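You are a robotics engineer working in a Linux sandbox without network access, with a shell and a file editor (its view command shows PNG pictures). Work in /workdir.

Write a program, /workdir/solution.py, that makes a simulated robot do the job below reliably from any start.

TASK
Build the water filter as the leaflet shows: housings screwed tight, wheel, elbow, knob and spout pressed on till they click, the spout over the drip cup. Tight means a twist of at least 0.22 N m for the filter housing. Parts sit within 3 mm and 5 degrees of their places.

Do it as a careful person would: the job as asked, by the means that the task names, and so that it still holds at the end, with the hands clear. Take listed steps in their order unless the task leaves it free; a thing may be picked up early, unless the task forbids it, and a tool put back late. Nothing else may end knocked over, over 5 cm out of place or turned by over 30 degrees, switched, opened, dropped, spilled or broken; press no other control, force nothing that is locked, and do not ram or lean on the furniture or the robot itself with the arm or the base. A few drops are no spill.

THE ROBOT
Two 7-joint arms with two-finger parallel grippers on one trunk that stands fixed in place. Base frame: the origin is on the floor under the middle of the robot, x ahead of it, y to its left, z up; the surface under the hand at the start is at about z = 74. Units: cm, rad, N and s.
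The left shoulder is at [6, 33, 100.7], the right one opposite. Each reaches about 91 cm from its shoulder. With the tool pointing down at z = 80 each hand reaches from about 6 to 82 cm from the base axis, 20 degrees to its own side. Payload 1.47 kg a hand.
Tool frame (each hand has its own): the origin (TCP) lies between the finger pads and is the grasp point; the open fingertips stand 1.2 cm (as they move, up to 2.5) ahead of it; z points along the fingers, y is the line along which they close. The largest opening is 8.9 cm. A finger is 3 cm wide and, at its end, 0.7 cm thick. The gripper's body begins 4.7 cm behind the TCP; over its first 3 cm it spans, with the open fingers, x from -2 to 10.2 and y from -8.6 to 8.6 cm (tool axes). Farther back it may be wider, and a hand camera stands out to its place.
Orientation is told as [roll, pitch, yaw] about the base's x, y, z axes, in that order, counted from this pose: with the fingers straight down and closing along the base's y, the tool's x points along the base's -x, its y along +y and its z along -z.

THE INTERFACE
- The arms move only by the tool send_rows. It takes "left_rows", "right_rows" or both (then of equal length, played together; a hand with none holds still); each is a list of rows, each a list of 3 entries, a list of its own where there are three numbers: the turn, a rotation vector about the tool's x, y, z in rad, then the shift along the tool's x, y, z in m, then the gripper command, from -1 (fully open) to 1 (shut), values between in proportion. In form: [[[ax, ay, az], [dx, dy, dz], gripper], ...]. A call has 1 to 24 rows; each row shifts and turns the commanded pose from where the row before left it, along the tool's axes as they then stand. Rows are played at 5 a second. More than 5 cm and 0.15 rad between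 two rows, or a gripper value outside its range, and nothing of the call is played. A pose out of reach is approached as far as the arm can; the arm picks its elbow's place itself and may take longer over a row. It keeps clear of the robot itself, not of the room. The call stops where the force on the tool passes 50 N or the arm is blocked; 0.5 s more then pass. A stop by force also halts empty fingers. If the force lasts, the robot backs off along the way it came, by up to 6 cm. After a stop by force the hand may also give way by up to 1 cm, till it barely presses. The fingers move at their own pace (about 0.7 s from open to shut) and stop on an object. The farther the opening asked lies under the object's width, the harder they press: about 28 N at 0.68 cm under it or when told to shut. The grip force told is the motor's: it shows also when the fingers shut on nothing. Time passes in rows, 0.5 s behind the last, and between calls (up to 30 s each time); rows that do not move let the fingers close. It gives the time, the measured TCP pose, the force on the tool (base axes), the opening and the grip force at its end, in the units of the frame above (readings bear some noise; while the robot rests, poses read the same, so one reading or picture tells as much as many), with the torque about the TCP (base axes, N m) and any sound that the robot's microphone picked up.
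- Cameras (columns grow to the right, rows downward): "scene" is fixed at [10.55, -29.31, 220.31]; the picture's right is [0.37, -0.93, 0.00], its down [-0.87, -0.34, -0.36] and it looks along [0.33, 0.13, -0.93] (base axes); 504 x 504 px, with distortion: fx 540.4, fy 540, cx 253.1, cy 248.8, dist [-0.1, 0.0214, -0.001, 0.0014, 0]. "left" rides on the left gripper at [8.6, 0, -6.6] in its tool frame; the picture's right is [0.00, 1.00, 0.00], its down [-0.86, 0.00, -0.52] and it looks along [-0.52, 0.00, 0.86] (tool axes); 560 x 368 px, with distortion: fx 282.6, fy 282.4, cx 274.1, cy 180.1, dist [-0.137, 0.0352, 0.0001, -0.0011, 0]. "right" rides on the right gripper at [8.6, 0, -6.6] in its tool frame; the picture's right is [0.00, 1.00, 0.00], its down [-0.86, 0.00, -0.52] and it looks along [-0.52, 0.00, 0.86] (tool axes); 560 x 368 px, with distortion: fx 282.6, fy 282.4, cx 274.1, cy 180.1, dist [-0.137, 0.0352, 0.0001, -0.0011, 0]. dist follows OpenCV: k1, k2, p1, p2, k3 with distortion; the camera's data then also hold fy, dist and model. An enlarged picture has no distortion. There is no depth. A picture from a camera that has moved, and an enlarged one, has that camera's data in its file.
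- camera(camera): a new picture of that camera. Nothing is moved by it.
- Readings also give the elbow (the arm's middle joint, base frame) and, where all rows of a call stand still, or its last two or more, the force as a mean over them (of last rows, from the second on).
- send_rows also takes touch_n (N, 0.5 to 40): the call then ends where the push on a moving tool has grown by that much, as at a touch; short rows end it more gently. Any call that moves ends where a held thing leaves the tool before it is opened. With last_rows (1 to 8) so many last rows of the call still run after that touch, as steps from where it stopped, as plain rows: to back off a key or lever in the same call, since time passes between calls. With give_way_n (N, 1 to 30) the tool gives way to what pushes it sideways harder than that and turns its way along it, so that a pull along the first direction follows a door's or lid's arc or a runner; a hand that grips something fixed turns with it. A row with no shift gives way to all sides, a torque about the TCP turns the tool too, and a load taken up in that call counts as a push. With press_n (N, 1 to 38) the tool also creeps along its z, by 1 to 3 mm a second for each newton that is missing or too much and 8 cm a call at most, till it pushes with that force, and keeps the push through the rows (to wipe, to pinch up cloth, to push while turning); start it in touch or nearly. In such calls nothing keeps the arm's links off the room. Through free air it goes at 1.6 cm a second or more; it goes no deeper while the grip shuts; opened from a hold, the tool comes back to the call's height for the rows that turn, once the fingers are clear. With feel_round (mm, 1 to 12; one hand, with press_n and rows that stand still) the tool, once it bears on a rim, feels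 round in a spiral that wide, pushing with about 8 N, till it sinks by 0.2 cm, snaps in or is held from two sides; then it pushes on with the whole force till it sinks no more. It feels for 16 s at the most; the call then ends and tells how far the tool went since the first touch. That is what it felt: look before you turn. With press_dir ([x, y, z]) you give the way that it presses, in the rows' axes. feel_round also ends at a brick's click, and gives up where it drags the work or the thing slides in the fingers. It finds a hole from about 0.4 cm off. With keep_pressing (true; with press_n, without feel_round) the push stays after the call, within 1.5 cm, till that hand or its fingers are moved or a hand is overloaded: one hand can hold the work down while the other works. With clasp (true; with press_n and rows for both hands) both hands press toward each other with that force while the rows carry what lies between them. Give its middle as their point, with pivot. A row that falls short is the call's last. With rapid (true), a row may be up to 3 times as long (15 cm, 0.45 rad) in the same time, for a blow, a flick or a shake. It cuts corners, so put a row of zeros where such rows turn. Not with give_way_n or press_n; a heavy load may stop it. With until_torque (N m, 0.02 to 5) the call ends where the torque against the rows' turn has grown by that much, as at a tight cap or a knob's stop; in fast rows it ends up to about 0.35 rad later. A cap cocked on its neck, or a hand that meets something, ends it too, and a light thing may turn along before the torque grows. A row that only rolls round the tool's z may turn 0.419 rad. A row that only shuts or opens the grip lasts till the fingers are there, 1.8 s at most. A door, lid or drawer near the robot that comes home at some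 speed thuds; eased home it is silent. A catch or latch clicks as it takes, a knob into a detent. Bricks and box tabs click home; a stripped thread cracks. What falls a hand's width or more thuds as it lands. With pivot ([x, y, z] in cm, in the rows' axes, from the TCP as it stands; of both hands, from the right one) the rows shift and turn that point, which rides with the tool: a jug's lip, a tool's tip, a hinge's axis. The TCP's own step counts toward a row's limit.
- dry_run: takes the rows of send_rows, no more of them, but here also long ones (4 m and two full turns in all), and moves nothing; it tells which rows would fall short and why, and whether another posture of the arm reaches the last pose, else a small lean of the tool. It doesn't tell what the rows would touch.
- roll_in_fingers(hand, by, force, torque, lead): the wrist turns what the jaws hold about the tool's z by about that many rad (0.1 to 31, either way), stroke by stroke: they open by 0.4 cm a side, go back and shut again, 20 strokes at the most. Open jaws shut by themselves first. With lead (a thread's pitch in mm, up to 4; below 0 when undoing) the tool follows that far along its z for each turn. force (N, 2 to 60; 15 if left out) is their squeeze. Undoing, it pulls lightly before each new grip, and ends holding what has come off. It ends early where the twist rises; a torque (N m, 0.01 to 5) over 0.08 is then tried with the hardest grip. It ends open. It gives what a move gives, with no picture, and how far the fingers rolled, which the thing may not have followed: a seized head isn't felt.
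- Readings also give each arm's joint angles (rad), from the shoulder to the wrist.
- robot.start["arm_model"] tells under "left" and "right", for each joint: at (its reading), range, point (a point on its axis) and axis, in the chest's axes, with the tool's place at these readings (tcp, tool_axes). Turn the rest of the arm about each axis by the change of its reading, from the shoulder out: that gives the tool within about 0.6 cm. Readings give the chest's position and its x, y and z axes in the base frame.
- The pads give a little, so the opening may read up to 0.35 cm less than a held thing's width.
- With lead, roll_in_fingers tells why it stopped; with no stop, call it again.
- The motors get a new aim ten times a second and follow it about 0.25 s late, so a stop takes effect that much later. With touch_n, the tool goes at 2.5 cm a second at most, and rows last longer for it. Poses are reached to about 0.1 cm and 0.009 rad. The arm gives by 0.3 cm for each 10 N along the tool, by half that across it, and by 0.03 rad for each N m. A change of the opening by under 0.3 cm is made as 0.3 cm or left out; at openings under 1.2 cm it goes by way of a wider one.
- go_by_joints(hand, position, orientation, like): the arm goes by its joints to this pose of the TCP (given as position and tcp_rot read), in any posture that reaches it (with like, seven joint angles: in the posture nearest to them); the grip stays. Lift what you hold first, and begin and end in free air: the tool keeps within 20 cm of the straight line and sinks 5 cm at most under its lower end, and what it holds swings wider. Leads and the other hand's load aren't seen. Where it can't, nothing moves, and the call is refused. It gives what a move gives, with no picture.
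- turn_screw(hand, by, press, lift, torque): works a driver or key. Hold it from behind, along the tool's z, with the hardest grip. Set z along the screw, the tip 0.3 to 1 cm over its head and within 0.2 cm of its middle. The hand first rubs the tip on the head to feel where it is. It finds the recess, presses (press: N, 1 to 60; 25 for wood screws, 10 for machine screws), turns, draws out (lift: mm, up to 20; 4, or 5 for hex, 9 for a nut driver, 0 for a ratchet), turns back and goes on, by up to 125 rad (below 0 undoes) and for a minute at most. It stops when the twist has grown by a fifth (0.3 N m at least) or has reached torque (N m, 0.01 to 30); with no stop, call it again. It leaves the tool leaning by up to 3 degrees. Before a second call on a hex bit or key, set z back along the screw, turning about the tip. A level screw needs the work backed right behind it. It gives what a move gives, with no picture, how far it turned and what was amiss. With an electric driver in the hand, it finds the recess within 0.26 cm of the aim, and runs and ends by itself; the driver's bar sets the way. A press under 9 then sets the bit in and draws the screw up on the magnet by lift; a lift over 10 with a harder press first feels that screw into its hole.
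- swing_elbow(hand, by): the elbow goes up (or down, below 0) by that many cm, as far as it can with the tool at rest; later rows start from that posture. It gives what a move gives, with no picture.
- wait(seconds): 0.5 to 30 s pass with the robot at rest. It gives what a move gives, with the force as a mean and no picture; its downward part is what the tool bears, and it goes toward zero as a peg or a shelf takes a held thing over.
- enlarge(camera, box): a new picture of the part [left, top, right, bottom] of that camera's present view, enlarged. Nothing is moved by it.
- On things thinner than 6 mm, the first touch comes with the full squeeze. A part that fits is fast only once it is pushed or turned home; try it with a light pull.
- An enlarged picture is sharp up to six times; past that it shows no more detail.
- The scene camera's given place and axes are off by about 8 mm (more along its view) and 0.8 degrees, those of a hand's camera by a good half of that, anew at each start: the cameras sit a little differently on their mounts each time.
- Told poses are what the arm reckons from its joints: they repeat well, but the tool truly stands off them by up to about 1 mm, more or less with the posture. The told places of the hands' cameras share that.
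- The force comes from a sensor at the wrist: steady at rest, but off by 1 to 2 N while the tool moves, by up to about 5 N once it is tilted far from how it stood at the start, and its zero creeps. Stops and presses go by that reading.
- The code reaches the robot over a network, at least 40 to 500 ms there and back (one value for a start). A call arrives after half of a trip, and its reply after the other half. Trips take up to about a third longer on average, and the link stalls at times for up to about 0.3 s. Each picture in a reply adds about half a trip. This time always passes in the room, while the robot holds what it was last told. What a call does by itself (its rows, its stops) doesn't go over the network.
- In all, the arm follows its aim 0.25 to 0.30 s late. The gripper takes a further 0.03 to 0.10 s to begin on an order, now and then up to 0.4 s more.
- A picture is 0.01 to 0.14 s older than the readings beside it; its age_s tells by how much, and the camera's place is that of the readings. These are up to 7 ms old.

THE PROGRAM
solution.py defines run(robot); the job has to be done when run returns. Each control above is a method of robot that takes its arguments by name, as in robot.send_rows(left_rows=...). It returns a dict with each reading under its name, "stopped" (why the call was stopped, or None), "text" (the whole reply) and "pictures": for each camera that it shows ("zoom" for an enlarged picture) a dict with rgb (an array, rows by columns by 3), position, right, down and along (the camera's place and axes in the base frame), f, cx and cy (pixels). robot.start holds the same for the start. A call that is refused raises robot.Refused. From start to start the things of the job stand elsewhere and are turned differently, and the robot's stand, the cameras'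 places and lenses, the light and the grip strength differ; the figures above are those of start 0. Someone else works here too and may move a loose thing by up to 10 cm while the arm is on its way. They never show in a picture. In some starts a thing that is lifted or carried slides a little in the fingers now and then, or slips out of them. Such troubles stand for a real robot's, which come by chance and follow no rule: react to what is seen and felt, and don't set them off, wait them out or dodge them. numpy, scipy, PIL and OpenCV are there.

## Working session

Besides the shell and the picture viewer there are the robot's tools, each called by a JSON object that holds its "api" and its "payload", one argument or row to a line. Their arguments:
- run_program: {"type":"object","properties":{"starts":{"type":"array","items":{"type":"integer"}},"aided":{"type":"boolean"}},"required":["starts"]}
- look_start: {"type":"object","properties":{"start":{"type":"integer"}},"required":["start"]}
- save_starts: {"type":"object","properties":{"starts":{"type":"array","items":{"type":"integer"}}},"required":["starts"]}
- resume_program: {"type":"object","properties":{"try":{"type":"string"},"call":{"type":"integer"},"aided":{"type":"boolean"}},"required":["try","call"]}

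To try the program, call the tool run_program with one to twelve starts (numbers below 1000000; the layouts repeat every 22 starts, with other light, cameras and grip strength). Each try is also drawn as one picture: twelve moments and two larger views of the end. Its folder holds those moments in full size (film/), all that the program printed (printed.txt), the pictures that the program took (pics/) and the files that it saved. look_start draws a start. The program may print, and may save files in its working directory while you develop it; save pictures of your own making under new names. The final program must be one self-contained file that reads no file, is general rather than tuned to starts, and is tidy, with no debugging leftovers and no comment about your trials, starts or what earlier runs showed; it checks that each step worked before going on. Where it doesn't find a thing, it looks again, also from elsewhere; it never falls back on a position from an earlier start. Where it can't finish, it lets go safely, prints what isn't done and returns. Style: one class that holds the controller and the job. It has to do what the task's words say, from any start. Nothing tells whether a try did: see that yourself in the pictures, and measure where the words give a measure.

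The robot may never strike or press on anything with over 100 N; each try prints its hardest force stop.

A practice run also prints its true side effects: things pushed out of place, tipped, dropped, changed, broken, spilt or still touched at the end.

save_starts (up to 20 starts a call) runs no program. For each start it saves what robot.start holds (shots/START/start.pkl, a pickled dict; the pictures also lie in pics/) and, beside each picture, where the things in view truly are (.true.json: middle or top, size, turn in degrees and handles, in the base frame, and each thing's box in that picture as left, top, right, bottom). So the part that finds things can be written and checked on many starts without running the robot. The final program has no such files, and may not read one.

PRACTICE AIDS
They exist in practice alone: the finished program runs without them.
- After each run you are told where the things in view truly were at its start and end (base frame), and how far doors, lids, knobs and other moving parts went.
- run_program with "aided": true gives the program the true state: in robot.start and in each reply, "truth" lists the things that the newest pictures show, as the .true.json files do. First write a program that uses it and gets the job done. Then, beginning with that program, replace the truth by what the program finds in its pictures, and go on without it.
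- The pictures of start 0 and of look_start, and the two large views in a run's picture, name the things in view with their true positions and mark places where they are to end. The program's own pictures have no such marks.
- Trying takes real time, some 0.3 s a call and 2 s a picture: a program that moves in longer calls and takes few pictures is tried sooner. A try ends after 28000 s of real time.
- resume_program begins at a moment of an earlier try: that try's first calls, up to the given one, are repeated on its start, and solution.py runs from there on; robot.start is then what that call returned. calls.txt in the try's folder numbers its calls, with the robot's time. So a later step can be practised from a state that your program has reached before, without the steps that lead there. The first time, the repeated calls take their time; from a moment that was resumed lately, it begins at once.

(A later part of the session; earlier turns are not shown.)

{"api": "run_program", "payload": {
  "starts": [22,23,24,25,26,27,28,29],
  "aided": true
}}

```text
start 22: the program ran to its end; ended at 756 s after 350 calls; force stops 0; side effects: none; picture: runs/031_start22/film.png
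truly, at the start (base frame, cm): water filter base middle [62.9, -14.2, 76.4], turned -86.0 degrees; sealing ring middle [47.8, 28.2, 75.4], turned 95.0 degrees; sediment cartridge middle [92.6, 25.4, 77.5], turned 107.0 degrees; cartridge cap middle [86.9, -40.4, 75.1], turned -107.0 degrees; sealing ring middle [48.5, 20.7, 75.4], turned 95.0 degrees; carbon cartridge middle [46.1, -0.8, 77.5], turned 16.0 degrees; cartridge cap middle [48.0, -47.4, 75.1], turned -41.0 degrees; sealing ring middle [49.1, 13.3, 75.4], turned 95.0 degrees; mineral cartridge middle [70.4, 26.5, 77.5], turned 25.0 degrees; cartridge cap middle [56.3, -50.3, 75.1], turned -76.0 degrees; top bar middle [75.4, -13.5, 75.4], turned -90.0 degrees; spout collar middle [47.6, -25.9, 75.0], turned -167.0 degrees; drip cup middle [40.2, -13.4, 75.1], turned 115.0 degrees; drip grid middle [86.0, -51.9, 75.3], turned 15.0 degrees; filter housing middle [65.8, 19.6, 76.7], turned 3.0 degrees; filter housing middle [70.3, 10.4, 76.7], turned 9.0 degrees
truly, at the end (base frame, cm): water filter base middle [62.9, -14.2, 76.4], turned -86.0 degrees; sealing ring middle [67.5, -19.6, 77.0], turned -27.0 degrees; sediment cartridge middle [66.3, -3.0, 80.3], turned 6.0 degrees; cartridge cap middle [79.9, -41.2, 75.1], turned -110.0 degrees; sealing ring middle [66.2, -3.0, 77.0], turned 26.0 degrees; carbon cartridge middle [66.9, -11.3, 80.3], turned 125.0 degrees; cartridge cap middle [66.2, -3.0, 84.1], turned -142.0 degrees; sealing ring middle [66.9, -11.3, 77.0], turned 6.0 degrees; mineral cartridge middle [67.5, -19.6, 80.3], turned -106.0 degrees; cartridge cap middle [66.9, -11.2, 84.1], turned -177.0 degrees; top bar middle [39.1, 4.0, 75.4], turned -90.0 degrees; spout collar middle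 [47.6, -25.9, 75.0], turned -167.0 degrees; drip cup middle [40.2, -13.4, 75.1], turned 115.0 degrees; drip grid middle [86.0, -51.9, 75.3], turned 15.0 degrees; filter housing middle [65.8, 19.6, 76.7], turned 3.0 degrees; filter housing middle [70.3, 10.4, 76.7], turned 9.0 degrees

start 23: the program ran to its end; ended at 1521 s after 584 calls; force stops 0; side effects: none; picture: runs/031_start23/film.png
truly, at the start (base frame, cm): water filter base middle [61.4, -8.5, 76.4], turned -90.0 degrees; sealing ring middle [56.0, 32.5, 75.4], turned 88.0 degrees; sediment cartridge middle [43.9, 10.4, 77.5], turned 54.0 degrees; cartridge cap middle [46.4, -50.7, 75.1], turned 31.0 degrees; sealing ring middle [55.8, 25.0, 75.4], turned 88.0 degrees; carbon cartridge middle [42.2, -4.8, 77.5], turned 167.0 degrees; cartridge cap middle [38.0, -17.4, 75.1], turned -134.0 degrees; sealing ring middle [55.6, 17.5, 75.4], turned 88.0 degrees; mineral cartridge middle [74.8, 11.0, 77.5], turned -68.0 degrees; cartridge cap middle [46.8, -27.4, 75.1], turned 96.0 degrees; top bar middle [76.3, -4.5, 75.4], turned -89.0 degrees; spout collar middle [74.2, -20.6, 75.0], turned 111.0 degrees; drip cup middle [46.7, -15.2, 75.1], turned -94.0 degrees; drip grid middle [55.9, -42.0, 75.3], turned 74.0 degrees; filter housing middle [46.3, 34.6, 76.7], turned 89.0 degrees; filter housing middle [84.4, 23.4, 76.7], turned 92.0 degrees
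truly, at the end (base frame, cm): water filter base middle [61.4, -8.5, 76.4], turned -90.0 degrees; sealing ring middle [65.6, 2.3, 77.0], turned -46.0 degrees; sediment cartridge middle [65.5, 2.3, 80.3], turned -51.0 degrees; cartridge cap middle [65.4, -14.3, 84.1], turned -149.0 degrees; sealing ring middle [65.4, -6.0, 77.0], turned 57.0 degrees; carbon cartridge middle [65.5, -6.0, 80.3], turned 167.0 degrees; cartridge cap middle [65.4, -6.0, 84.1], turned 16.0 degrees; sealing ring middle [65.6, -14.3, 77.0], turned -91.0 degrees; mineral cartridge middle [65.5, -14.3, 80.3], turned -103.0 degrees; cartridge cap middle [65.5, 2.3, 84.1], turned -38.0 degrees; top bar middle [65.5, -6.0, 88.1], turned 90.0 degrees; spout collar middle [66.8, -22.0, 77.8], turned -113.0 degrees; drip cup middle [56.5, -22.1, 75.9], turned 26.0 degrees; drip grid middle [56.5, -22.0, 76.5], turned -150.0 degrees; filter housing middle [65.5, 2.3, 82.7], turned 84.0 degrees; filter housing middle [65.5, -14.3, 82.7], turned 136.0 degrees
The water filter is built.

start 24: the program ran to its end; ended at 1484 s after 643 calls; force stops 0; side effects: none; picture: runs/031_start24/film.png
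truly, at the start (base frame, cm): water filter base middle [62.2, -2.8, 76.4], turned -94.0 degrees; sealing ring middle [54.4, 35.5, 75.4], turned 90.0 degrees; sediment cartridge middle [34.9, 24.6, 77.5], turned -12.0 degrees; cartridge cap middle [62.9, -27.4, 75.1], turned -177.0 degrees; sealing ring middle [54.4, 28.0, 75.4], turned 90.0 degrees; carbon cartridge middle [48.5, 10.9, 77.5], turned 78.0 degrees; cartridge cap middle [62.8, -33.3, 75.1], turned 180.0 degrees; sealing ring middle [54.4, 20.5, 75.4], turned 90.0 degrees; mineral cartridge middle [43.9, 36.6, 77.5], turned -96.0 degrees; cartridge cap middle [62.5, -44.4, 75.1], turned -147.0 degrees; top bar middle [75.7, -7.0, 75.4], turned -86.0 degrees; spout collar middle [48.0, -5.6, 75.0], turned 178.0 degrees; drip cup middle [56.0, -35.4, 75.1], turned 94.0 degrees; drip grid middle [41.2, -41.4, 75.3], turned 150.0 degrees; filter housing middle [85.2, 24.1, 76.7], turned 6.0 degrees; filter housing middle [86.6, 37.0, 76.7], turned 155.0 degrees
truly, at the end (base frame, cm): water filter base middle [62.2, -2.8, 76.4], turned -94.0 degrees; sealing ring middle [67.0, 7.7, 77.0], turned -49.0 degrees; sediment cartridge middle [67.0, 7.8, 80.3], turned -165.0 degrees; cartridge cap middle [67.0, 7.8, 84.1], turned 14.0 degrees; sealing ring middle [65.9, -8.8, 77.0], turned 98.0 degrees; carbon cartridge middle [66.5, -0.5, 80.3], turned -31.0 degrees; cartridge cap middle [66.5, -0.4, 84.1], turned 10.0 degrees; sealing ring middle [66.5, -0.5, 77.0], turned -50.0 degrees; mineral cartridge middle [65.9, -8.8, 80.3], turned -68.0 degrees; cartridge cap middle [65.9, -8.7, 84.1], turned -150.0 degrees; top bar middle [66.5, -0.6, 88.1], turned 86.0 degrees; spout collar middle [66.8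, -16.7, 77.8], turned -50.0 degrees; drip cup middle [56.4, -16.0, 75.9], turned 45.0 degrees; drip grid middle [56.3, -16.0, 76.5], turned -93.0 degrees; filter housing middle [67.0, 7.7, 82.7], turned 77.0 degrees; filter housing middle [65.9, -8.8, 82.7], turned 71.0 degrees

start 25: the program ran to its end; ended at 1333 s after 567 calls; force stops 0; side effects: none; picture: runs/031_start25/film.png
truly, at the start (base frame, cm): water filter base middle [61.4, -3.5, 76.4], turned -90.0 degrees; sealing ring middle [54.4, 35.5, 75.4], turned 90.0 degrees; sediment cartridge middle [83.6, 21.8, 77.5], turned -102.0 degrees; cartridge cap middle [47.4, -4.4, 75.1], turned 124.0 degrees; sealing ring middle [54.4, 28.0, 75.4], turned 90.0 degrees; carbon cartridge middle [37.7, 8.1, 77.5], turned 68.0 degrees; cartridge cap middle [53.1, -26.7, 75.1], turned -171.0 degrees; sealing ring middle [54.4, 20.5, 75.4], turned 90.0 degrees; mineral cartridge middle [61.6, 28.0, 77.5], turned 55.0 degrees; cartridge cap middle [37.9, -29.4, 75.1], turned 109.0 degrees; top bar middle [74.6, -8.7, 75.4], turned -98.0 degrees; spout collar middle [47.6, -16.8, 75.0], turned -6.0 degrees; drip cup middle [38.7, -10.9, 75.1], turned 10.0 degrees; drip grid middle [45.7, -42.9, 75.3], turned -75.0 degrees; filter housing middle [72.0, 28.3, 76.7], turned -57.0 degrees; filter housing middle [43.2, 31.3, 76.7], turned -134.0 degrees
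truly, at the end (base frame, cm): water filter base middle [61.3, -3.4, 76.4], turned -90.0 degrees; sealing ring middle [65.4, -9.2, 77.0], turned 77.0 degrees; sediment cartridge middle [65.5, 7.4, 80.3], turned 2.0 degrees; sealing ring middle [65.5, 7.4, 77.0], turned -73.0 degrees; carbon cartridge middle [65.5, -0.9, 80.3], turned -22.0 degrees; sealing ring middle [65.5, -0.9, 77.0], turned -29.0 degrees; mineral cartridge middle [65.4, -9.2, 80.3], turned 101.0 degrees; cartridge cap middle [65.4, -9.1, 84.1], turned -146.0 degrees; top bar middle [65.5, -0.9, 88.1], turned 90.0 degrees; spout collar middle [66.8, -17.0, 77.8], turned 114.0 degrees; drip cup middle [56.4, -17.0, 75.9], turned 10.0 degrees; drip grid middle [56.4, -17.0, 76.5], turned -165.0 degrees; filter housing middle [65.4, -9.2, 82.7], turned -156.0 degrees; filter housing middle [65.5, -0.9, 82.7], turned -163.0 degrees; filter housing middle [65.5, 7.4, 82.7], turned -90.0 degrees; month wheel middle [65.5, -0.9, 89.6], turned 57.0 degrees
The water filter is built.

start 26: the program ran to its end; ended at 1322 s after 578 calls; force stops 0; side effects: none; picture: runs/031_start26/film.png
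truly, at the start (base frame, cm): water filter base middle [62.6, -3.3, 76.4], turned -90.0 degrees; sealing ring middle [56.6, 37.1, 75.4], turned 112.0 degrees; sediment cartridge middle [48.6, 21.8, 77.5], turned 25.0 degrees; cartridge cap middle [42.9, -22.6, 75.1], turned 18.0 degrees; sealing ring middle [59.4, 30.1, 75.4], turned 112.0 degrees; carbon cartridge middle [42.3, 12.5, 77.5], turned 78.0 degrees; cartridge cap middle [62.6, -32.6, 75.1], turned -172.0 degrees; sealing ring middle [62.1, 23.1, 75.4], turned 112.0 degrees; mineral cartridge middle [73.0, 24.5, 77.5], turned -175.0 degrees; cartridge cap middle [37.8, -42.3, 75.1], turned -89.0 degrees; top bar middle [74.7, -5.8, 75.4], turned -86.0 degrees; spout collar middle [55.7, -42.0, 75.0], turned -35.0 degrees; drip cup middle [55.2, -32.4, 75.1], turned -81.0 degrees; drip grid middle [46.8, -36.2, 75.3], turned -136.0 degrees; filter housing middle [82.9, 23.5, 76.7], turned -5.0 degrees; filter housing middle [78.8, 35.7, 76.7], turned 22.0 degrees
truly, at the end (base frame, cm): water filter base middle [62.6, -3.2, 76.4], turned -89.0 degrees; sealing ring middle [66.7, 7.7, 77.0], turned -22.0 degrees; sediment cartridge middle [66.6, 7.7, 80.3], turned -93.0 degrees; cartridge cap middle [66.6, 7.8, 84.1], turned -146.0 degrees; sealing ring middle [66.7, -8.9, 77.0], turned 174.0 degrees; carbon cartridge middle [66.7, -0.6, 80.3], turned -27.0 degrees; cartridge cap middle [66.7, -0.6, 84.1], turned 129.0 degrees; sealing ring middle [66.7, -0.6, 77.0], turned -52.0 degrees; mineral cartridge middle [66.7, -9.0, 80.3], turned -175.0 degrees; cartridge cap middle [66.7, -8.9, 84.1], turned 136.0 degrees; top bar middle [66.7, -0.7, 88.1], turned 90.0 degrees; spout collar middle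 [55.7, -42.0, 75.0], turned -35.0 degrees; drip cup middle [55.2, -32.4, 75.1], turned -81.0 degrees; drip grid middle [46.8, -36.2, 75.3], turned -136.0 degrees; filter housing middle [66.8, -8.9, 82.7], turned 83.0 degrees; filter housing middle [66.7, -0.6, 82.7], turned 76.0 degrees

start 27: the program ran to its end; ended at 1436 s after 564 calls; force stops 0; side effects: none; picture: runs/031_start27/film.png
truly, at the start (base frame, cm): water filter base middle [48.1, 0.7, 76.4], turned 176.0 degrees; sealing ring middle [55.5, 31.5, 75.4], turned 90.0 degrees; sediment cartridge middle [41.5, 26.2, 77.5], turned -103.0 degrees; cartridge cap middle [47.4, -17.8, 75.1], turned -156.0 degrees; sealing ring middle [55.5, 24.0, 75.4], turned 90.0 degrees; carbon cartridge middle [46.8, 17.0, 77.5], turned 91.0 degrees; cartridge cap middle [52.0, -32.7, 75.1], turned -168.0 degrees; sealing ring middle [55.5, 16.5, 75.4], turned 90.0 degrees; mineral cartridge middle [62.9, 21.1, 77.5], turned 116.0 degrees; cartridge cap middle [64.0, -21.5, 75.1], turned 43.0 degrees; top bar middle [73.4, -5.8, 75.4], turned -92.0 degrees; spout collar middle [35.4, -34.8, 75.0], turned 66.0 degrees; drip cup middle [85.1, -33.4, 75.1], turned -178.0 degrees; drip grid middle [63.0, -37.2, 75.3], turned -55.0 degrees; filter housing middle [66.7, 33.7, 76.7], turned -96.0 degrees; filter housing middle [89.0, 29.1, 76.7], turned -88.0 degrees
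truly, at the end (base frame, cm): water filter base middle [48.1, 0.7, 76.4], turned 176.0 degrees; sealing ring middle [58.5, -4.2, 77.0], turned -138.0 degrees; sediment cartridge middle [58.6, -4.1, 80.3], turned 51.0 degrees; cartridge cap middle [58.7, -4.1, 84.1], turned 21.0 degrees; sealing ring middle [50.3, -3.6, 77.0], turned -123.0 degrees; carbon cartridge middle [50.3, -3.6, 80.3], turned -108.0 degrees; cartridge cap middle [42.0, -3.1, 84.1], turned -38.0 degrees; sealing ring middle [42.0, -3.1, 77.0], turned -107.0 degrees; mineral cartridge middle [42.0, -3.1, 80.3], turned -97.0 degrees; cartridge cap middle [50.4, -3.6, 84.1], turned 159.0 degrees; top bar middle [50.4, -3.6, 88.1], turned -4.0 degrees; spout collar middle [34.2, -4.0, 77.8], turned -66.0 degrees; drip cup middle [34.8, 6.4, 75.9], turned 63.0 degrees; drip grid middle [34.8, 6.5, 76.5], turned 165.0 degrees; filter housing middle [50.3, -3.6, 82.7], turned 76.0 degrees; filter housing middle [42.0, -3.0, 82.7], turned -129.0 degrees

start 28: the program ran to its end; ended at 1528 s after 614 calls; force stops 0; side effects: none; picture: runs/031_start28/film.png
truly, at the start (base frame, cm): water filter base middle [61.4, -3.5, 76.4], turned -90.0 degrees; sealing ring middle [55.3, 36.2, 75.4], turned 62.0 degrees; sediment cartridge middle [74.0, 20.5, 77.5], turned -141.0 degrees; cartridge cap middle [46.9, -18.7, 75.1], turned -56.0 degrees; sealing ring middle [51.8, 29.6, 75.4], turned 62.0 degrees; carbon cartridge middle [63.0, 31.4, 77.5], turned -159.0 degrees; cartridge cap middle [42.5, -27.4, 75.1], turned 124.0 degrees; sealing ring middle [48.2, 22.9, 75.4], turned 62.0 degrees; mineral cartridge middle [38.0, 35.5, 77.5], turned 40.0 degrees; cartridge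 cap middle [51.5, -26.9, 75.1], turned -110.0 degrees; top bar middle [73.9, 3.8, 75.4], turned -99.0 degrees; spout collar middle [74.9, -18.0, 75.0], turned 73.0 degrees; drip cup middle [64.1, -35.4, 75.1], turned 90.0 degrees; drip grid middle [79.8, -30.6, 75.3], turned -81.0 degrees; filter housing middle [89.5, 27.2, 76.7], turned -163.0 degrees; filter housing middle [75.3, 31.7, 76.7], turned 36.0 degrees
truly, at the end (base frame, cm): water filter base middle [61.2, -3.5, 76.4], turned -90.0 degrees; sealing ring middle [65.3, 7.4, 77.0], turned -75.0 degrees; sealing ring middle [65.4, -1.0, 77.0], turned -57.0 degrees; carbon cartridge middle [65.4, -1.1, 80.3], turned 82.0 degrees; sealing ring middle [65.3, -9.3, 77.0], turned 58.0 degrees; mineral cartridge middle [65.4, -9.3, 80.3], turned 70.0 degrees; top bar middle [65.3, -1.0, 88.1], turned 90.0 degrees; spout collar middle [74.9, -18.0, 75.0], turned 73.0 degrees; drip cup middle [65.6, -36.9, 75.1], turned 96.0 degrees; drip grid middle [79.8, -30.6, 75.3], turned -81.0 degrees; filter housing middle [65.4, -9.3, 82.7], turned 100.0 degrees; filter housing middle [65.3, 7.3, 82.7], turned 73.0 degrees; filter housing middle [65.3, -1.0, 82.7], turned -150.0 degrees; month wheel middle [49.1, -6.6, 75.1], turned -22.0 degrees; inlet elbow middle [76.2, -34.1, 74.8], turned 132.0 degrees; filter spout middle [66.4, -33.9, 76.2], turned -179.0 degrees
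Giving up: something is in the way of the spout.
Not in place: elbow, wheel, spout collar, drip cup, drip grid, spout.

start 29: the program ran to its end; ended at 1829 s after 733 calls; force stops 0; side effects: wf knob is still touched; picture: runs/031_start29/film.png
truly, at the start (base frame, cm): water filter base middle [62.1, -5.0, 76.4], turned -92.0 degrees; sealing ring middle [51.4, 39.5, 75.4], turned 89.0 degrees; sediment cartridge middle [91.3, 37.0, 77.5], turned 66.0 degrees; cartridge cap middle [60.0, -27.7, 75.1], turned 77.0 degrees; sealing ring middle [51.2, 32.0, 75.4], turned 89.0 degrees; carbon cartridge middle [76.3, 29.3, 77.5], turned 89.0 degrees; cartridge cap middle [48.0, -45.2, 75.1], turned 84.0 degrees; sealing ring middle [51.1, 24.5, 75.4], turned 89.0 degrees; mineral cartridge middle [69.2, 33.6, 77.5], turned -155.0 degrees; cartridge cap middle [63.1, -44.2, 75.1], turned -47.0 degrees; top bar middle [74.9, -4.8, 75.4], turned -89.0 degrees; spout collar middle [46.5, -13.6, 75.0], turned -136.0 degrees; drip cup middle [55.6, -35.8, 75.1], turned 84.0 degrees; drip grid middle [39.5, -36.4, 75.3], turned 8.0 degrees; filter housing middle [86.3, 26.1, 76.7], turned -141.0 degrees; filter housing middle [39.9, 8.2, 76.7], turned -134.0 degrees
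truly, at the end (base frame, cm): water filter base middle [62.0, -4.9, 76.4], turned -92.0 degrees; sealing ring middle [66.3, 5.8, 77.0], turned -48.0 degrees; sediment cartridge middle [66.4, 5.8, 80.3], turned -24.0 degrees; sealing ring middle [66.0, -10.8, 77.0], turned -122.0 degrees; carbon cartridge middle [66.2, -2.5, 80.3], turned 177.0 degrees; cartridge cap middle [65.9, -10.8, 84.1], turned -98.0 degrees; sealing ring middle [66.2, -2.5, 77.0], turned 28.0 degrees; mineral cartridge middle [66.0, -10.8, 80.3], turned -82.0 degrees; top bar middle [66.2, -2.5, 88.1], turned -92.0 degrees; spout collar middle [46.5, -13.6, 75.0], turned -136.0 degrees; drip cup middle [55.6, -35.8, 75.1], turned 84.0 degrees; drip grid middle [39.5, -36.4, 75.3], turned 8.0 degrees; filter housing middle [66.0, -10.8, 82.7], turned -141.0 degrees; filter housing middle [66.2, -2.5, 82.7], turned 73.0 degrees; filter housing middle [66.4, 5.8, 82.7], turned -42.0 degrees; month wheel middle [48.3, -35.3, 75.1], turned -93.0 degrees
```

```bash
cd /workdir; for n in 22 23 24 25 26 27 28 29; do echo == $n; grep -e FAIL -e ENOUGH -e Error -e LACKING -e FALLEN -e real -e REFUSED -e 'left the tool' -e thud -e pop runs/031_start$n/out.txt | cut -c1-200; done
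```

```text
== 22
    FAILURE the fingers did not close on the cartridge cap
    FALLEN cartridge cap [ 79.83 -41.18  74.3 ] tilt 178.0 0.85
    FAILURE no hand can get at the cartridge cap
    FAILURE no hand can get at the cartridge cap
    FAILURE no hand can get at the cartridge cap
    FAILURE no hand can get at the cartridge cap
    FAILURE no hand can get at the cartridge cap
    FALLEN elbow [ 82.31 -34.52  76.42] tilt 19.0 0.39
    FAILURE no hand can get at the cartridge cap
    FALLEN top bar [ 37.41 -12.48  75.52] tilt 8.0 0.04
    FAILURE no hand can get at the cartridge cap
    ENOUGH
    real 398 s, cpu 75 s, sim 755 s
== 23
172 send l {'touch_n': 15} p [74.64 11.5  88.18] F [ 0.2 -0.3  0. ] M [ 0.02  0.03 -0.01] g 0.0 12.3 stopped in row 5 (left hand): the held thing left the tool
    FAILURE the mineral cartridge did not come up
    FALLEN mineral cartridge [73.47 11.59 77.44] tilt 1.0 0.75
REFUSED go_by_joints go_by_joints was refused (it found no way there; nothing moved)
REFUSED go_by_joints go_by_joints was refused (it found no way there; nothing moved)
    real 888 s, cpu 84 s, sim 1520 s
== 24
    FAILURE the sealing ring is not where it should be
    FALLEN sealing ring [67.15  7.75 77.1 ] tilt 6.0 0.52
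    FAILURE the sealing ring is not where it should be
    FALLEN sealing ring [66.1  -8.83 76.99] tilt 4.0 0.54
REFUSED go_by_joints go_by_joints was refused (it found no way there; nothing moved)
REFUSED go_by_joints go_by_joints was refused (it found no way there; nothing moved)
600 send r {'press_n': 8, 'feel_round': 3} p [ 66.96 -16.61  88.85] F [0.1 0.1 0.6] M [-0.01  0.02  0.01] g 0.0 17.7 the right tool went since the first touch: [-0.09, 0.24, -0.87] stopped in row 3 (r
    FAILURE the spout did not click
    FALLEN spout [ 57.79 -10.88  76.74] tilt 101.0 0.69
    FAILURE no hand can get at the spout
    FAILURE no hand can get at the spout
    FAILURE no hand can get at the spout
    FAILURE no hand can get at the spout
    FAILURE no hand can get at the spout
    ENOUGH
    real 987 s, cpu 104 s, sim 1484 s
== 25
    real 850 s, cpu 75 s, sim 1333 s
== 26
REFUSED go_by_joints go_by_joints was refused (it found no way there; nothing moved)
    FAILURE something is in the way of the spout
    FALLEN spout [ 71.76 -33.25  77.73] tilt 91.0 0.69
    FALLEN elbow [ 81.05 -21.63  76.17] tilt 21.0 0.48
    FALLEN elbow [66.45 -4.97 77.91] tilt 43.0 0.25
    FALLEN wheel [70.28 -4.81 74.47] tilt 109.0 0.01
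    FALLEN elbow [ 68.29 -16.68  76.93] tilt 33.0 0.47
    LACKING elbow []
    FAILURE a elbow is missing
    FALLEN elbow [ 94.08 -50.51  74.64] tilt 30.0 0.37
    FALLEN elbow [65.02 -2.22 78.65] tilt 21.0 0.51
    FALLEN wheel [76.83 -0.58 75.4 ] tilt 58.0 0.01
    FAILURE no hand can get at the elbow
    FAILURE no hand can get at the elbow
    FAILURE no hand can get at the elbow
    FAILURE no hand can get at the elbow
    FAILURE no hand can get at the elbow
    FAILURE no hand can get at the elbow
    ENOUGH
    real 837 s, cpu 151 s, sim 1322 s
== 27
    FAILURE something is in the way of the spout
    FALLEN spout [ 63.07 -23.53  74.89] tilt 92.0 0.85
    FAILURE no hand can get at the spout
    FAILURE no hand can get at the spout
    FAILURE no hand can get at the spout
    FAILURE no hand can get at the spout
    FAILURE no hand can get at the spout
    FAILURE no hand can get at the spout
    FAILURE no hand can get at the spout
    ENOUGH
    real 892 s, cpu 85 s, sim 1436 s
== 28
    FAILURE something is in the way of the spout
    FALLEN drip cup [ 65.64 -36.81  75.56] tilt 178.0 0.94
    FALLEN spout [ 67.6  -31.65  76.72] tilt 92.0 0.73
    FALLEN elbow [ 75.95 -35.5   74.96] tilt 88.0 0.56
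    FALLEN elbow [ 76.31 -35.05  75.01] tilt 89.0 0.57
    FALLEN elbow [ 76.2  -34.86  75.05] tilt 90.0 0.55
    FALLEN elbow [ 75.96 -34.62  75.09] tilt 85.0 0.62
    FALLEN elbow [ 75.96 -34.59  74.93] tilt 88.0 0.61
    FALLEN elbow [ 75.94 -34.57  74.97] tilt 89.0 0.63
    FALLEN elbow [ 75.95 -34.69  75.01] tilt 88.0 0.64
    FALLEN elbow [ 75.96 -34.63  74.99] tilt 88.0 0.61
    FALLEN elbow [ 75.97 -34.64  74.91] tilt 87.0 0.62
    FALLEN elbow [ 75.97 -34.5   74.99] tilt 88.0 0.59
    FALLEN elbow [ 75.98 -34.47  74.97] tilt 85.0 0.63
    real 923 s, cpu 134 s, sim 1528 s
== 29
395 go_b r  p [ 59.3  -20.59  84.74] F [-0.5 -1.  -0.1] M [ 0.14 -0.08 -0.01] g 0.0 20.4 stopped (right hand): the held thing left the tool
    FAILURE the right arm was stopped on its way
    FALLEN knob [ 58.39 -20.9   76.52] tilt 176.0 0.7
    FAILURE the knob does not go into its place
    FAILURE the knob does not go into its place
    FAILURE the knob does not go into its place
    FAILURE the knob does not go into its place
    FAILURE the knob does not go into its place
    FAILURE the knob does not go into its place
    FAILURE the knob does not go into its place
    ENOUGH
    real 1523 s, cpu 97 s, sim 1829 s
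```

```bash
cd /workdir && grep -n -B22 -A3 -m1 'FAILURE' runs/031_start22/out.txt | cut -c1-220
```

```text
443-234 send r {'touch_n': 5} p [ 66.89 -11.23  86.77] F [0.  0.2 0.7] M [-0.04  0.    0.  ] g 1.4 27.7 stopped in row 10 (right hand): TOUCH
444-    height [ 0.05  0.   -0.04]
445-235 send r  p [ 66.89 -11.22  86.77] F [0.1 0.3 0.5] M [-0.04  0.01  0.  ] g 3.77 0.0 
446-236 send r {'touch_n': 6} p [ 66.87 -11.24  93.77] F [0.3 0.1 0.5] M [-0.01  0.05  0.  ] g 3.77 0.0 
447-237 pic 57 right
448-    refit base [ 0.02 -0.01  0.  ] 0.8
449-    refit cartridge cap [ 0.04 -0.03 -0.27] 0.69
450-    PLACED cartridge cap [-2.5   0.63  8.73] tilt 0.2 yaw 0.0 0.69
451-    TRUE [-2.71  0.65 10.1 ] z [ 9.  11.2] tilt 0 yaw 269.0
452-    SEATED cartridge cap
453-238 send r  p [ 66.88 -11.24  93.74] F [0.4 0.1 0.3] M [-0.02  0.06  0.  ] g 3.77 0.1 
454-    CHECKPOINT cartridge cap call 238 t 498.8 /workdir/ck/31_35_102_67_-11_94_499.gz
455-    TAKE cartridge cap right cost 3.3 lean 30 w 1.38 [ 86.85 -40.39  74.  ]
456-239 send r  p [ 66.88 -11.24  93.74] F [0.3 0.1 0.5] M [-0.01  0.04  0.  ] g 3.77 0.0 
457-    route right 97
458-240 go_b r  p [ 78.04 -39.84  91.2 ] F [-0.3 -0.3  0.1] M [ 0.03 -0.02 -0.02] g 3.77 0.0 
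459-241 go_b r  p [ 86.25 -40.77  85.24] F [-0.3 -0.3  0.2] M [ 0.02 -0.01 -0.02] g 3.77 0.2 
460-242 pic 58 right
461-    refit cartridge cap [0.02 0.03 0.  ] 0.82
462-243 send r {'touch_n': 12} p [ 86.29 -40.69  81.7 ] F [-0.8  0.1  0.1] M [-0.01 -0.08 -0.06] g 3.77 0.0 
463-244 send r {'touch_n': 6} p [ 86.27 -40.64  78.08] F [-0.4 -0.1  0. ] M [ 0.   -0.02 -0.02] g 3.77 0.1 
464-245 send r  p [ 86.27 -40.66  78.13] F [-0.6 -0.1  0. ] M [ 0.01 -0.06 -0.04] g 0.0 22.5 
465:    FAILURE the fingers did not close on the cartridge cap
466-246 send r  p [ 86.27 -40.66  78.13] F [-0.5 -0.2  0.1] M [ 0.01 -0.03 -0.03] g 2.2 0.0 
467-247 send r {'touch_n': 15} p [ 86.34 -40.67  85.16] F [-0.5 -0.3  0. ] M [ 0.04 -0.04 -0.02] g 2.2 0.2 
468-    route right 44
```

```bash
cd /workdir && for n in 24 26 27 28; do echo == $n; grep -n -B22 -A1 -m1 'FAILURE.*spout' runs/031_start$n/out.txt | sed 's/  */ /g'| cut -c1-260; done
```

```text
== 24
1152- height 0.7500472729085175
1153-594 send r {'touch_n': 15} p [ 66.82 -17.07 91.45] F [-0.3 0. -0.1] M [ 0. -0.08 0. ] g 1.21 24.9 
1154-595 pic 131 right
1155- refit base [0.04 0.02 0. ] 0.77
1156- load [-0.1 -0.07 0. ] [ 0.01 -0. -0. ] 0.64
1157- load [-0.17 -0.12 0.05] [ 0.01 -0.01 0. ] 0.66
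1158- off [ 0.12 0.2 -2.46]
1159-596 send r {'touch_n': 8} p [ 66.94 -16.84 90.85] F [-0.6 0.3 -0.3] M [-0.05 -0.12 0.01] g 1.21 24.9 
1160-597 pic 132 right
1161- refit base [ 0.02 -0.01 0. ] 0.78
1162- load [-0.02 -0.04 -0. ] [ 0. 0. -0.] 0.63
1163- load [-0.02 -0.02 0.05] [-0. 0. -0.01] 0.63
1164- off [ 0.08 0.01 -1.86]
1165-598 send r {'touch_n': 8} p [ 67.02 -16.79 90.86] F [-0.4 0.4 -0.1] M [-0.07 -0.1 0. ] g 1.21 24.9 
1166-599 send r {'touch_n': 5} p [ 67.04 -16.85 89.72] F [-0.4 0.4 0. ] M [-0.04 -0.1 -0.01] g 1.21 25.1 stopped in row 10 (right hand): TOUCH
1167- height [0.03 0.03 0.73]
1168-600 send r {'press_n': 8, 'feel_round': 3} p [ 66.96 -16.61 88.85] F [0.1 0.1 0.6] M [-0.01 0.02 0.01] g 0.0 17.7 the right tool went since the first touch: [-0.09, 0.24, -0.87] stopped in row 3 (right hand): the held thing left the tool
1169- height -0.1356197567293549
1170-601 send r {'press_n': 16} p [ 66.98 -16.6 85.86] F [-0.6 0.1 0.3] M [ 0. -0.09 0. ] g 0.0 17.4 
1171-602 send r {'press_n': 22} p [ 66.98 -16.6 82.84] F [-0.6 0.2 -0.1] M [-0.03 -0.11 0.01] g 0.0 18.3 
1172-603 send r {'press_n': 28} p [ 67.03 -16.55 81.24] F [-10.2 -2.3 21.3] M [-0.15 0.43 -0.01] g 0.0 19.2 
1173-604 send r {'press_n': 36} p [ 67.04 -16.55 81.23] F [-18.3 -4.6 36.3] M [-0.22 0.78 0.02] g 0.0 19.2 
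1174: FAILURE the spout did not click
1175-605 send r p [ 67.22 -17.28 81.31] F [-1.6 -6.9 2.9] M [0.18 0.02 0. ] g 1.83 0.1 
== 26
737-387 send r p [ 31.08 -35.47 101.69] F [0.1 0.5 0.1] M [-0.07 0. -0.02] g 3.63 0.0 
738- route left 169
739-388 go_b l p [ 58.36 -10.88 99.54] F [-0.2 -1. 0. ] M [ 0.14 -0.04 0.05] g 3.27 0.1 
740-389 go_b l p [ 51.11 19.37 106.85] F [-0.6 -0.9 0. ] M [ 0.14 -0.09 0.04] g 3.27 0.1 
741-390 go_b l p [ 31.02 35.47 101.81] F [-0.6 -1.2 0.2] M [ 0.18 -0.11 0.01] g 3.27 0.1 
742- route right 121
743-391 go_b r p [ 52.23 -39.38 105.41] F [-0.5 0.3 -0.2] M [-0.04 -0.05 0. ] g 3.63 0.1 
744-392 go_b r p [ 71.39 -41.89 93.72] F [ 0.5 0.6 -0.6] M [-0.12 0.07 -0.01] g 3.63 0.0 
745-393 pic 88 right
746- refit spout [-0. -0.15 0. ] 0.73
747-394 send r {'touch_n': 12} p [ 71.43 -42.1 90.17] F [ 0.5 0.5 -0.4] M [-0.1 0.08 -0.01] g 3.63 0.0 
748-395 send r {'touch_n': 6} p [ 71.44 -42.13 86.7 ] F [ 0.4 0.5 -0.4] M [-0.08 0.06 -0.01] g 3.63 0.1 
749-396 send r p [ 71.44 -42.12 86.7 ] F [ 0.5 0.6 -0.4] M [-0.09 0.07 -0.02] g 1.19 28.2 
750-397 send r {'touch_n': 15} p [ 71.4 -42.11 93.66] F [ 0.4 0.6 -1. ] M [-0.12 0.06 -0.02] g 1.19 28.4 
751- route right 51
752-398 go_b r p [ 71.16 -42.29 91.49] F [ 0.5 0.5 -1.4] M [-0.12 0.06 -0.03] g 1.19 27.8 
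753-399 pic 89 right
754- load [ 0.08 -0.01 -0. ] [0. 0. 0.] 0.92
755- load [ 0.06 -0.02 -0.01] [0. 0. 0.] 0.88
756-400 send r {'touch_n': 8} p [ 71.21 -42.29 88.99] F [ 0.4 0.4 -0.7] M [-0.08 0.06 -0.02] g 1.19 27.3 
757-401 send r {'touch_n': 5} p [ 71.24 -42.31 88.44] F [ 0.4 0.7 -0.3] M [-0.1 0.05 -0.03] g 1.19 28.3 stopped in row 6 (right hand): TOUCH
758- height [ 0.02 -0.07 1.73]
759: FAILURE something is in the way of the spout
760-402 send r {'touch_n': 15} p [ 71.21 -42.29 92.48] F [ 0.4 0.6 -1. ] M [-0.12 0.04 -0.03] g 1.19 28.0 
== 27
711-375 send r p [32.06 1.09 85.79] F [-0.4 0.5 0. ] M [-0.08 -0.06 -0.01] g 4.73 0.0 
712- CHECKPOINT knob call 375 t 994.6 /workdir/ck/31_36_102_32_1_86_995.gz
713- PARK 4.2 [ 71.43 -24.67 74.9 ]
714- TAKE spout right cost 0.6 lean 0 w 1.2 [ 72.12 -39.37 74.9 ]
715-376 send r p [32.06 1.09 85.79] F [-0.3 0.5 -0.2] M [-0.07 -0.04 -0.01] g 3.6 0.1 
716- route right 126
717-377 go_b r p [32.05 1.07 99.81] F [-0.2 0.6 -0.2] M [-0.07 -0.04 -0.01] g 3.6 0.0 
718-378 go_b r p [ 72.19 -39.41 93.43] F [-0.1 0.6 -0.2] M [-0.08 -0.03 -0.01] g 3.6 0.0 
719-379 pic 87 right
720- refit spout [-0.13 0.04 0. ] 0.72
721-380 send r {'touch_n': 12} p [ 71.95 -39.28 89.85] F [ 0. 0.7 -0.4] M [-0.09 -0.01 -0.01] g 3.6 0.1 
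722-381 send r {'touch_n': 6} p [ 71.92 -39.34 86.39] F [0.1 0.4 0.1] M [-0.06 0.01 -0.02] g 3.6 0.0 
723-382 send r p [ 71.94 -39.34 86.42] F [ 0.3 0.7 -0.2] M [-0.12 -0.13 -0.02] g 1.19 23.0 
724-383 send r {'touch_n': 15} p [ 72. -39.32 93.38] F [-0.4 0.4 -1.1] M [-0.08 -0.08 -0.01] g 1.19 23.0 
725- route right 34
726-384 go_b r p [ 71.45 -24.67 91.12] F [-0.3 0.9 -1.3] M [-0.12 -0.07 -0.01] g 1.19 23.2 
727-385 pic 88 right
728- load [-0.08 -0.02 -0.01] [ 0. -0. 0.] 0.16
729- load [ 0.47 -0.62 0.4 ] [0.05 0.04 0.03] 0.64
730-386 send r {'touch_n': 8} p [ 71.42 -24.54 89.21] F [-0.4 0.6 -0.9] M [-0.1 -0.07 -0.02] g 1.19 23.3 
731-387 send r {'touch_n': 5} p [ 71.53 -24.64 88.17] F [-0.7 0.4 0.4] M [-0.06 -0.11 -0.02] g 1.19 22.4 stopped in row 7 (right hand): TOUCH
732- height [0.03 0. 1.32]
733: FAILURE something is in the way of the spout
734-388 send r {'touch_n': 15} p [ 71.47 -24.67 92.13] F [-0.3 0.3 -0.8] M [-0.06 -0.06 -0.03] g 1.19 22.5 
== 28
788-423 send r p [ 61.93 -20.49 86.11] F [ 0.3 0.3 -0.1] M [-0.04 0.05 0.03] g 4.67 0.1 
789- CHECKPOINT knob call 423 t 1084.3 /workdir/ck/31_35_102_62_-20_86_1084.gz
790- PARK 3.6 [ 71.42 -42.68 74.9 ]
791- TAKE spout right cost 1.7 lean 15 w 1.2 [ 71.49 -42.39 74.9 ]
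792-424 send r p [ 61.93 -20.49 86.11] F [ 0.3 0.4 -0.2] M [-0.04 0.04 0.03] g 3.55 0.0 
793- route right 61
794-425 go_b r p [ 61.94 -20.56 92.13] F [ 0.1 0.5 -0.2] M [-0.05 0.03 0.02] g 3.55 0.0 
795-426 go_b r p [ 71.53 -41.86 93.73] F [0.2 0.2 0.2] M [-0.02 0.03 0.02] g 3.55 0.0 
796-427 pic 95 right
797- refit spout [ 0.04 -0.04 0. ] 0.76
798-428 send r {'touch_n': 12} p [ 71.47 -41.98 90.21] F [0.4 0.3 0.4] M [-0.02 0.06 0.01] g 3.55 0.1 
799-429 send r {'touch_n': 6} p [ 71.58 -41.94 86.71] F [0.3 0.3 0.7] M [0. 0.04 0.01] g 3.55 0.0 
800-430 send r p [ 71.58 -41.93 86.7 ] F [0.2 0.3 0.6] M [-0.02 0.01 0.02] g 1.2 27.5 
801-431 send r {'touch_n': 15} p [ 71.56 -41.97 93.68] F [ 0.1 0.2 -0.1] M [-0.02 0.02 0.02] g 1.2 26.7 
802- route right 54
803-432 go_b r p [ 71.05 -42.36 91.45] F [ 0.2 0.1 -0.1] M [0. 0.04 0.02] g 1.2 27.2 
804-433 pic 96 right
805- load [-0.05 -0.04 0. ] [ 0. -0. 0.] 0.63
806- load [-0.15 -0.2 0.07] [ 0.02 -0.02 -0. ] 0.75
807-434 send r {'touch_n': 8} p [ 71.09 -42.35 89.08] F [0.2 0.1 0. ] M [-0.02 0.02 0.03] g 1.2 27.2 
808-435 send r {'touch_n': 5} p [ 71.15 -42.38 88.45] F [0. 0.1 0.9] M [-0.01 0. 0.03] g 1.2 26.8 stopped in row 7 (right hand): TOUCH
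809- height [0.02 0.04 1.7 ]
810: FAILURE something is in the way of the spout
811-436 send r {'touch_n': 15} p [ 71.09 -42.39 92.49] F [ 0.1 0.1 -0.3] M [-0.02 0.01 0.02] g 1.2 26.9 
```

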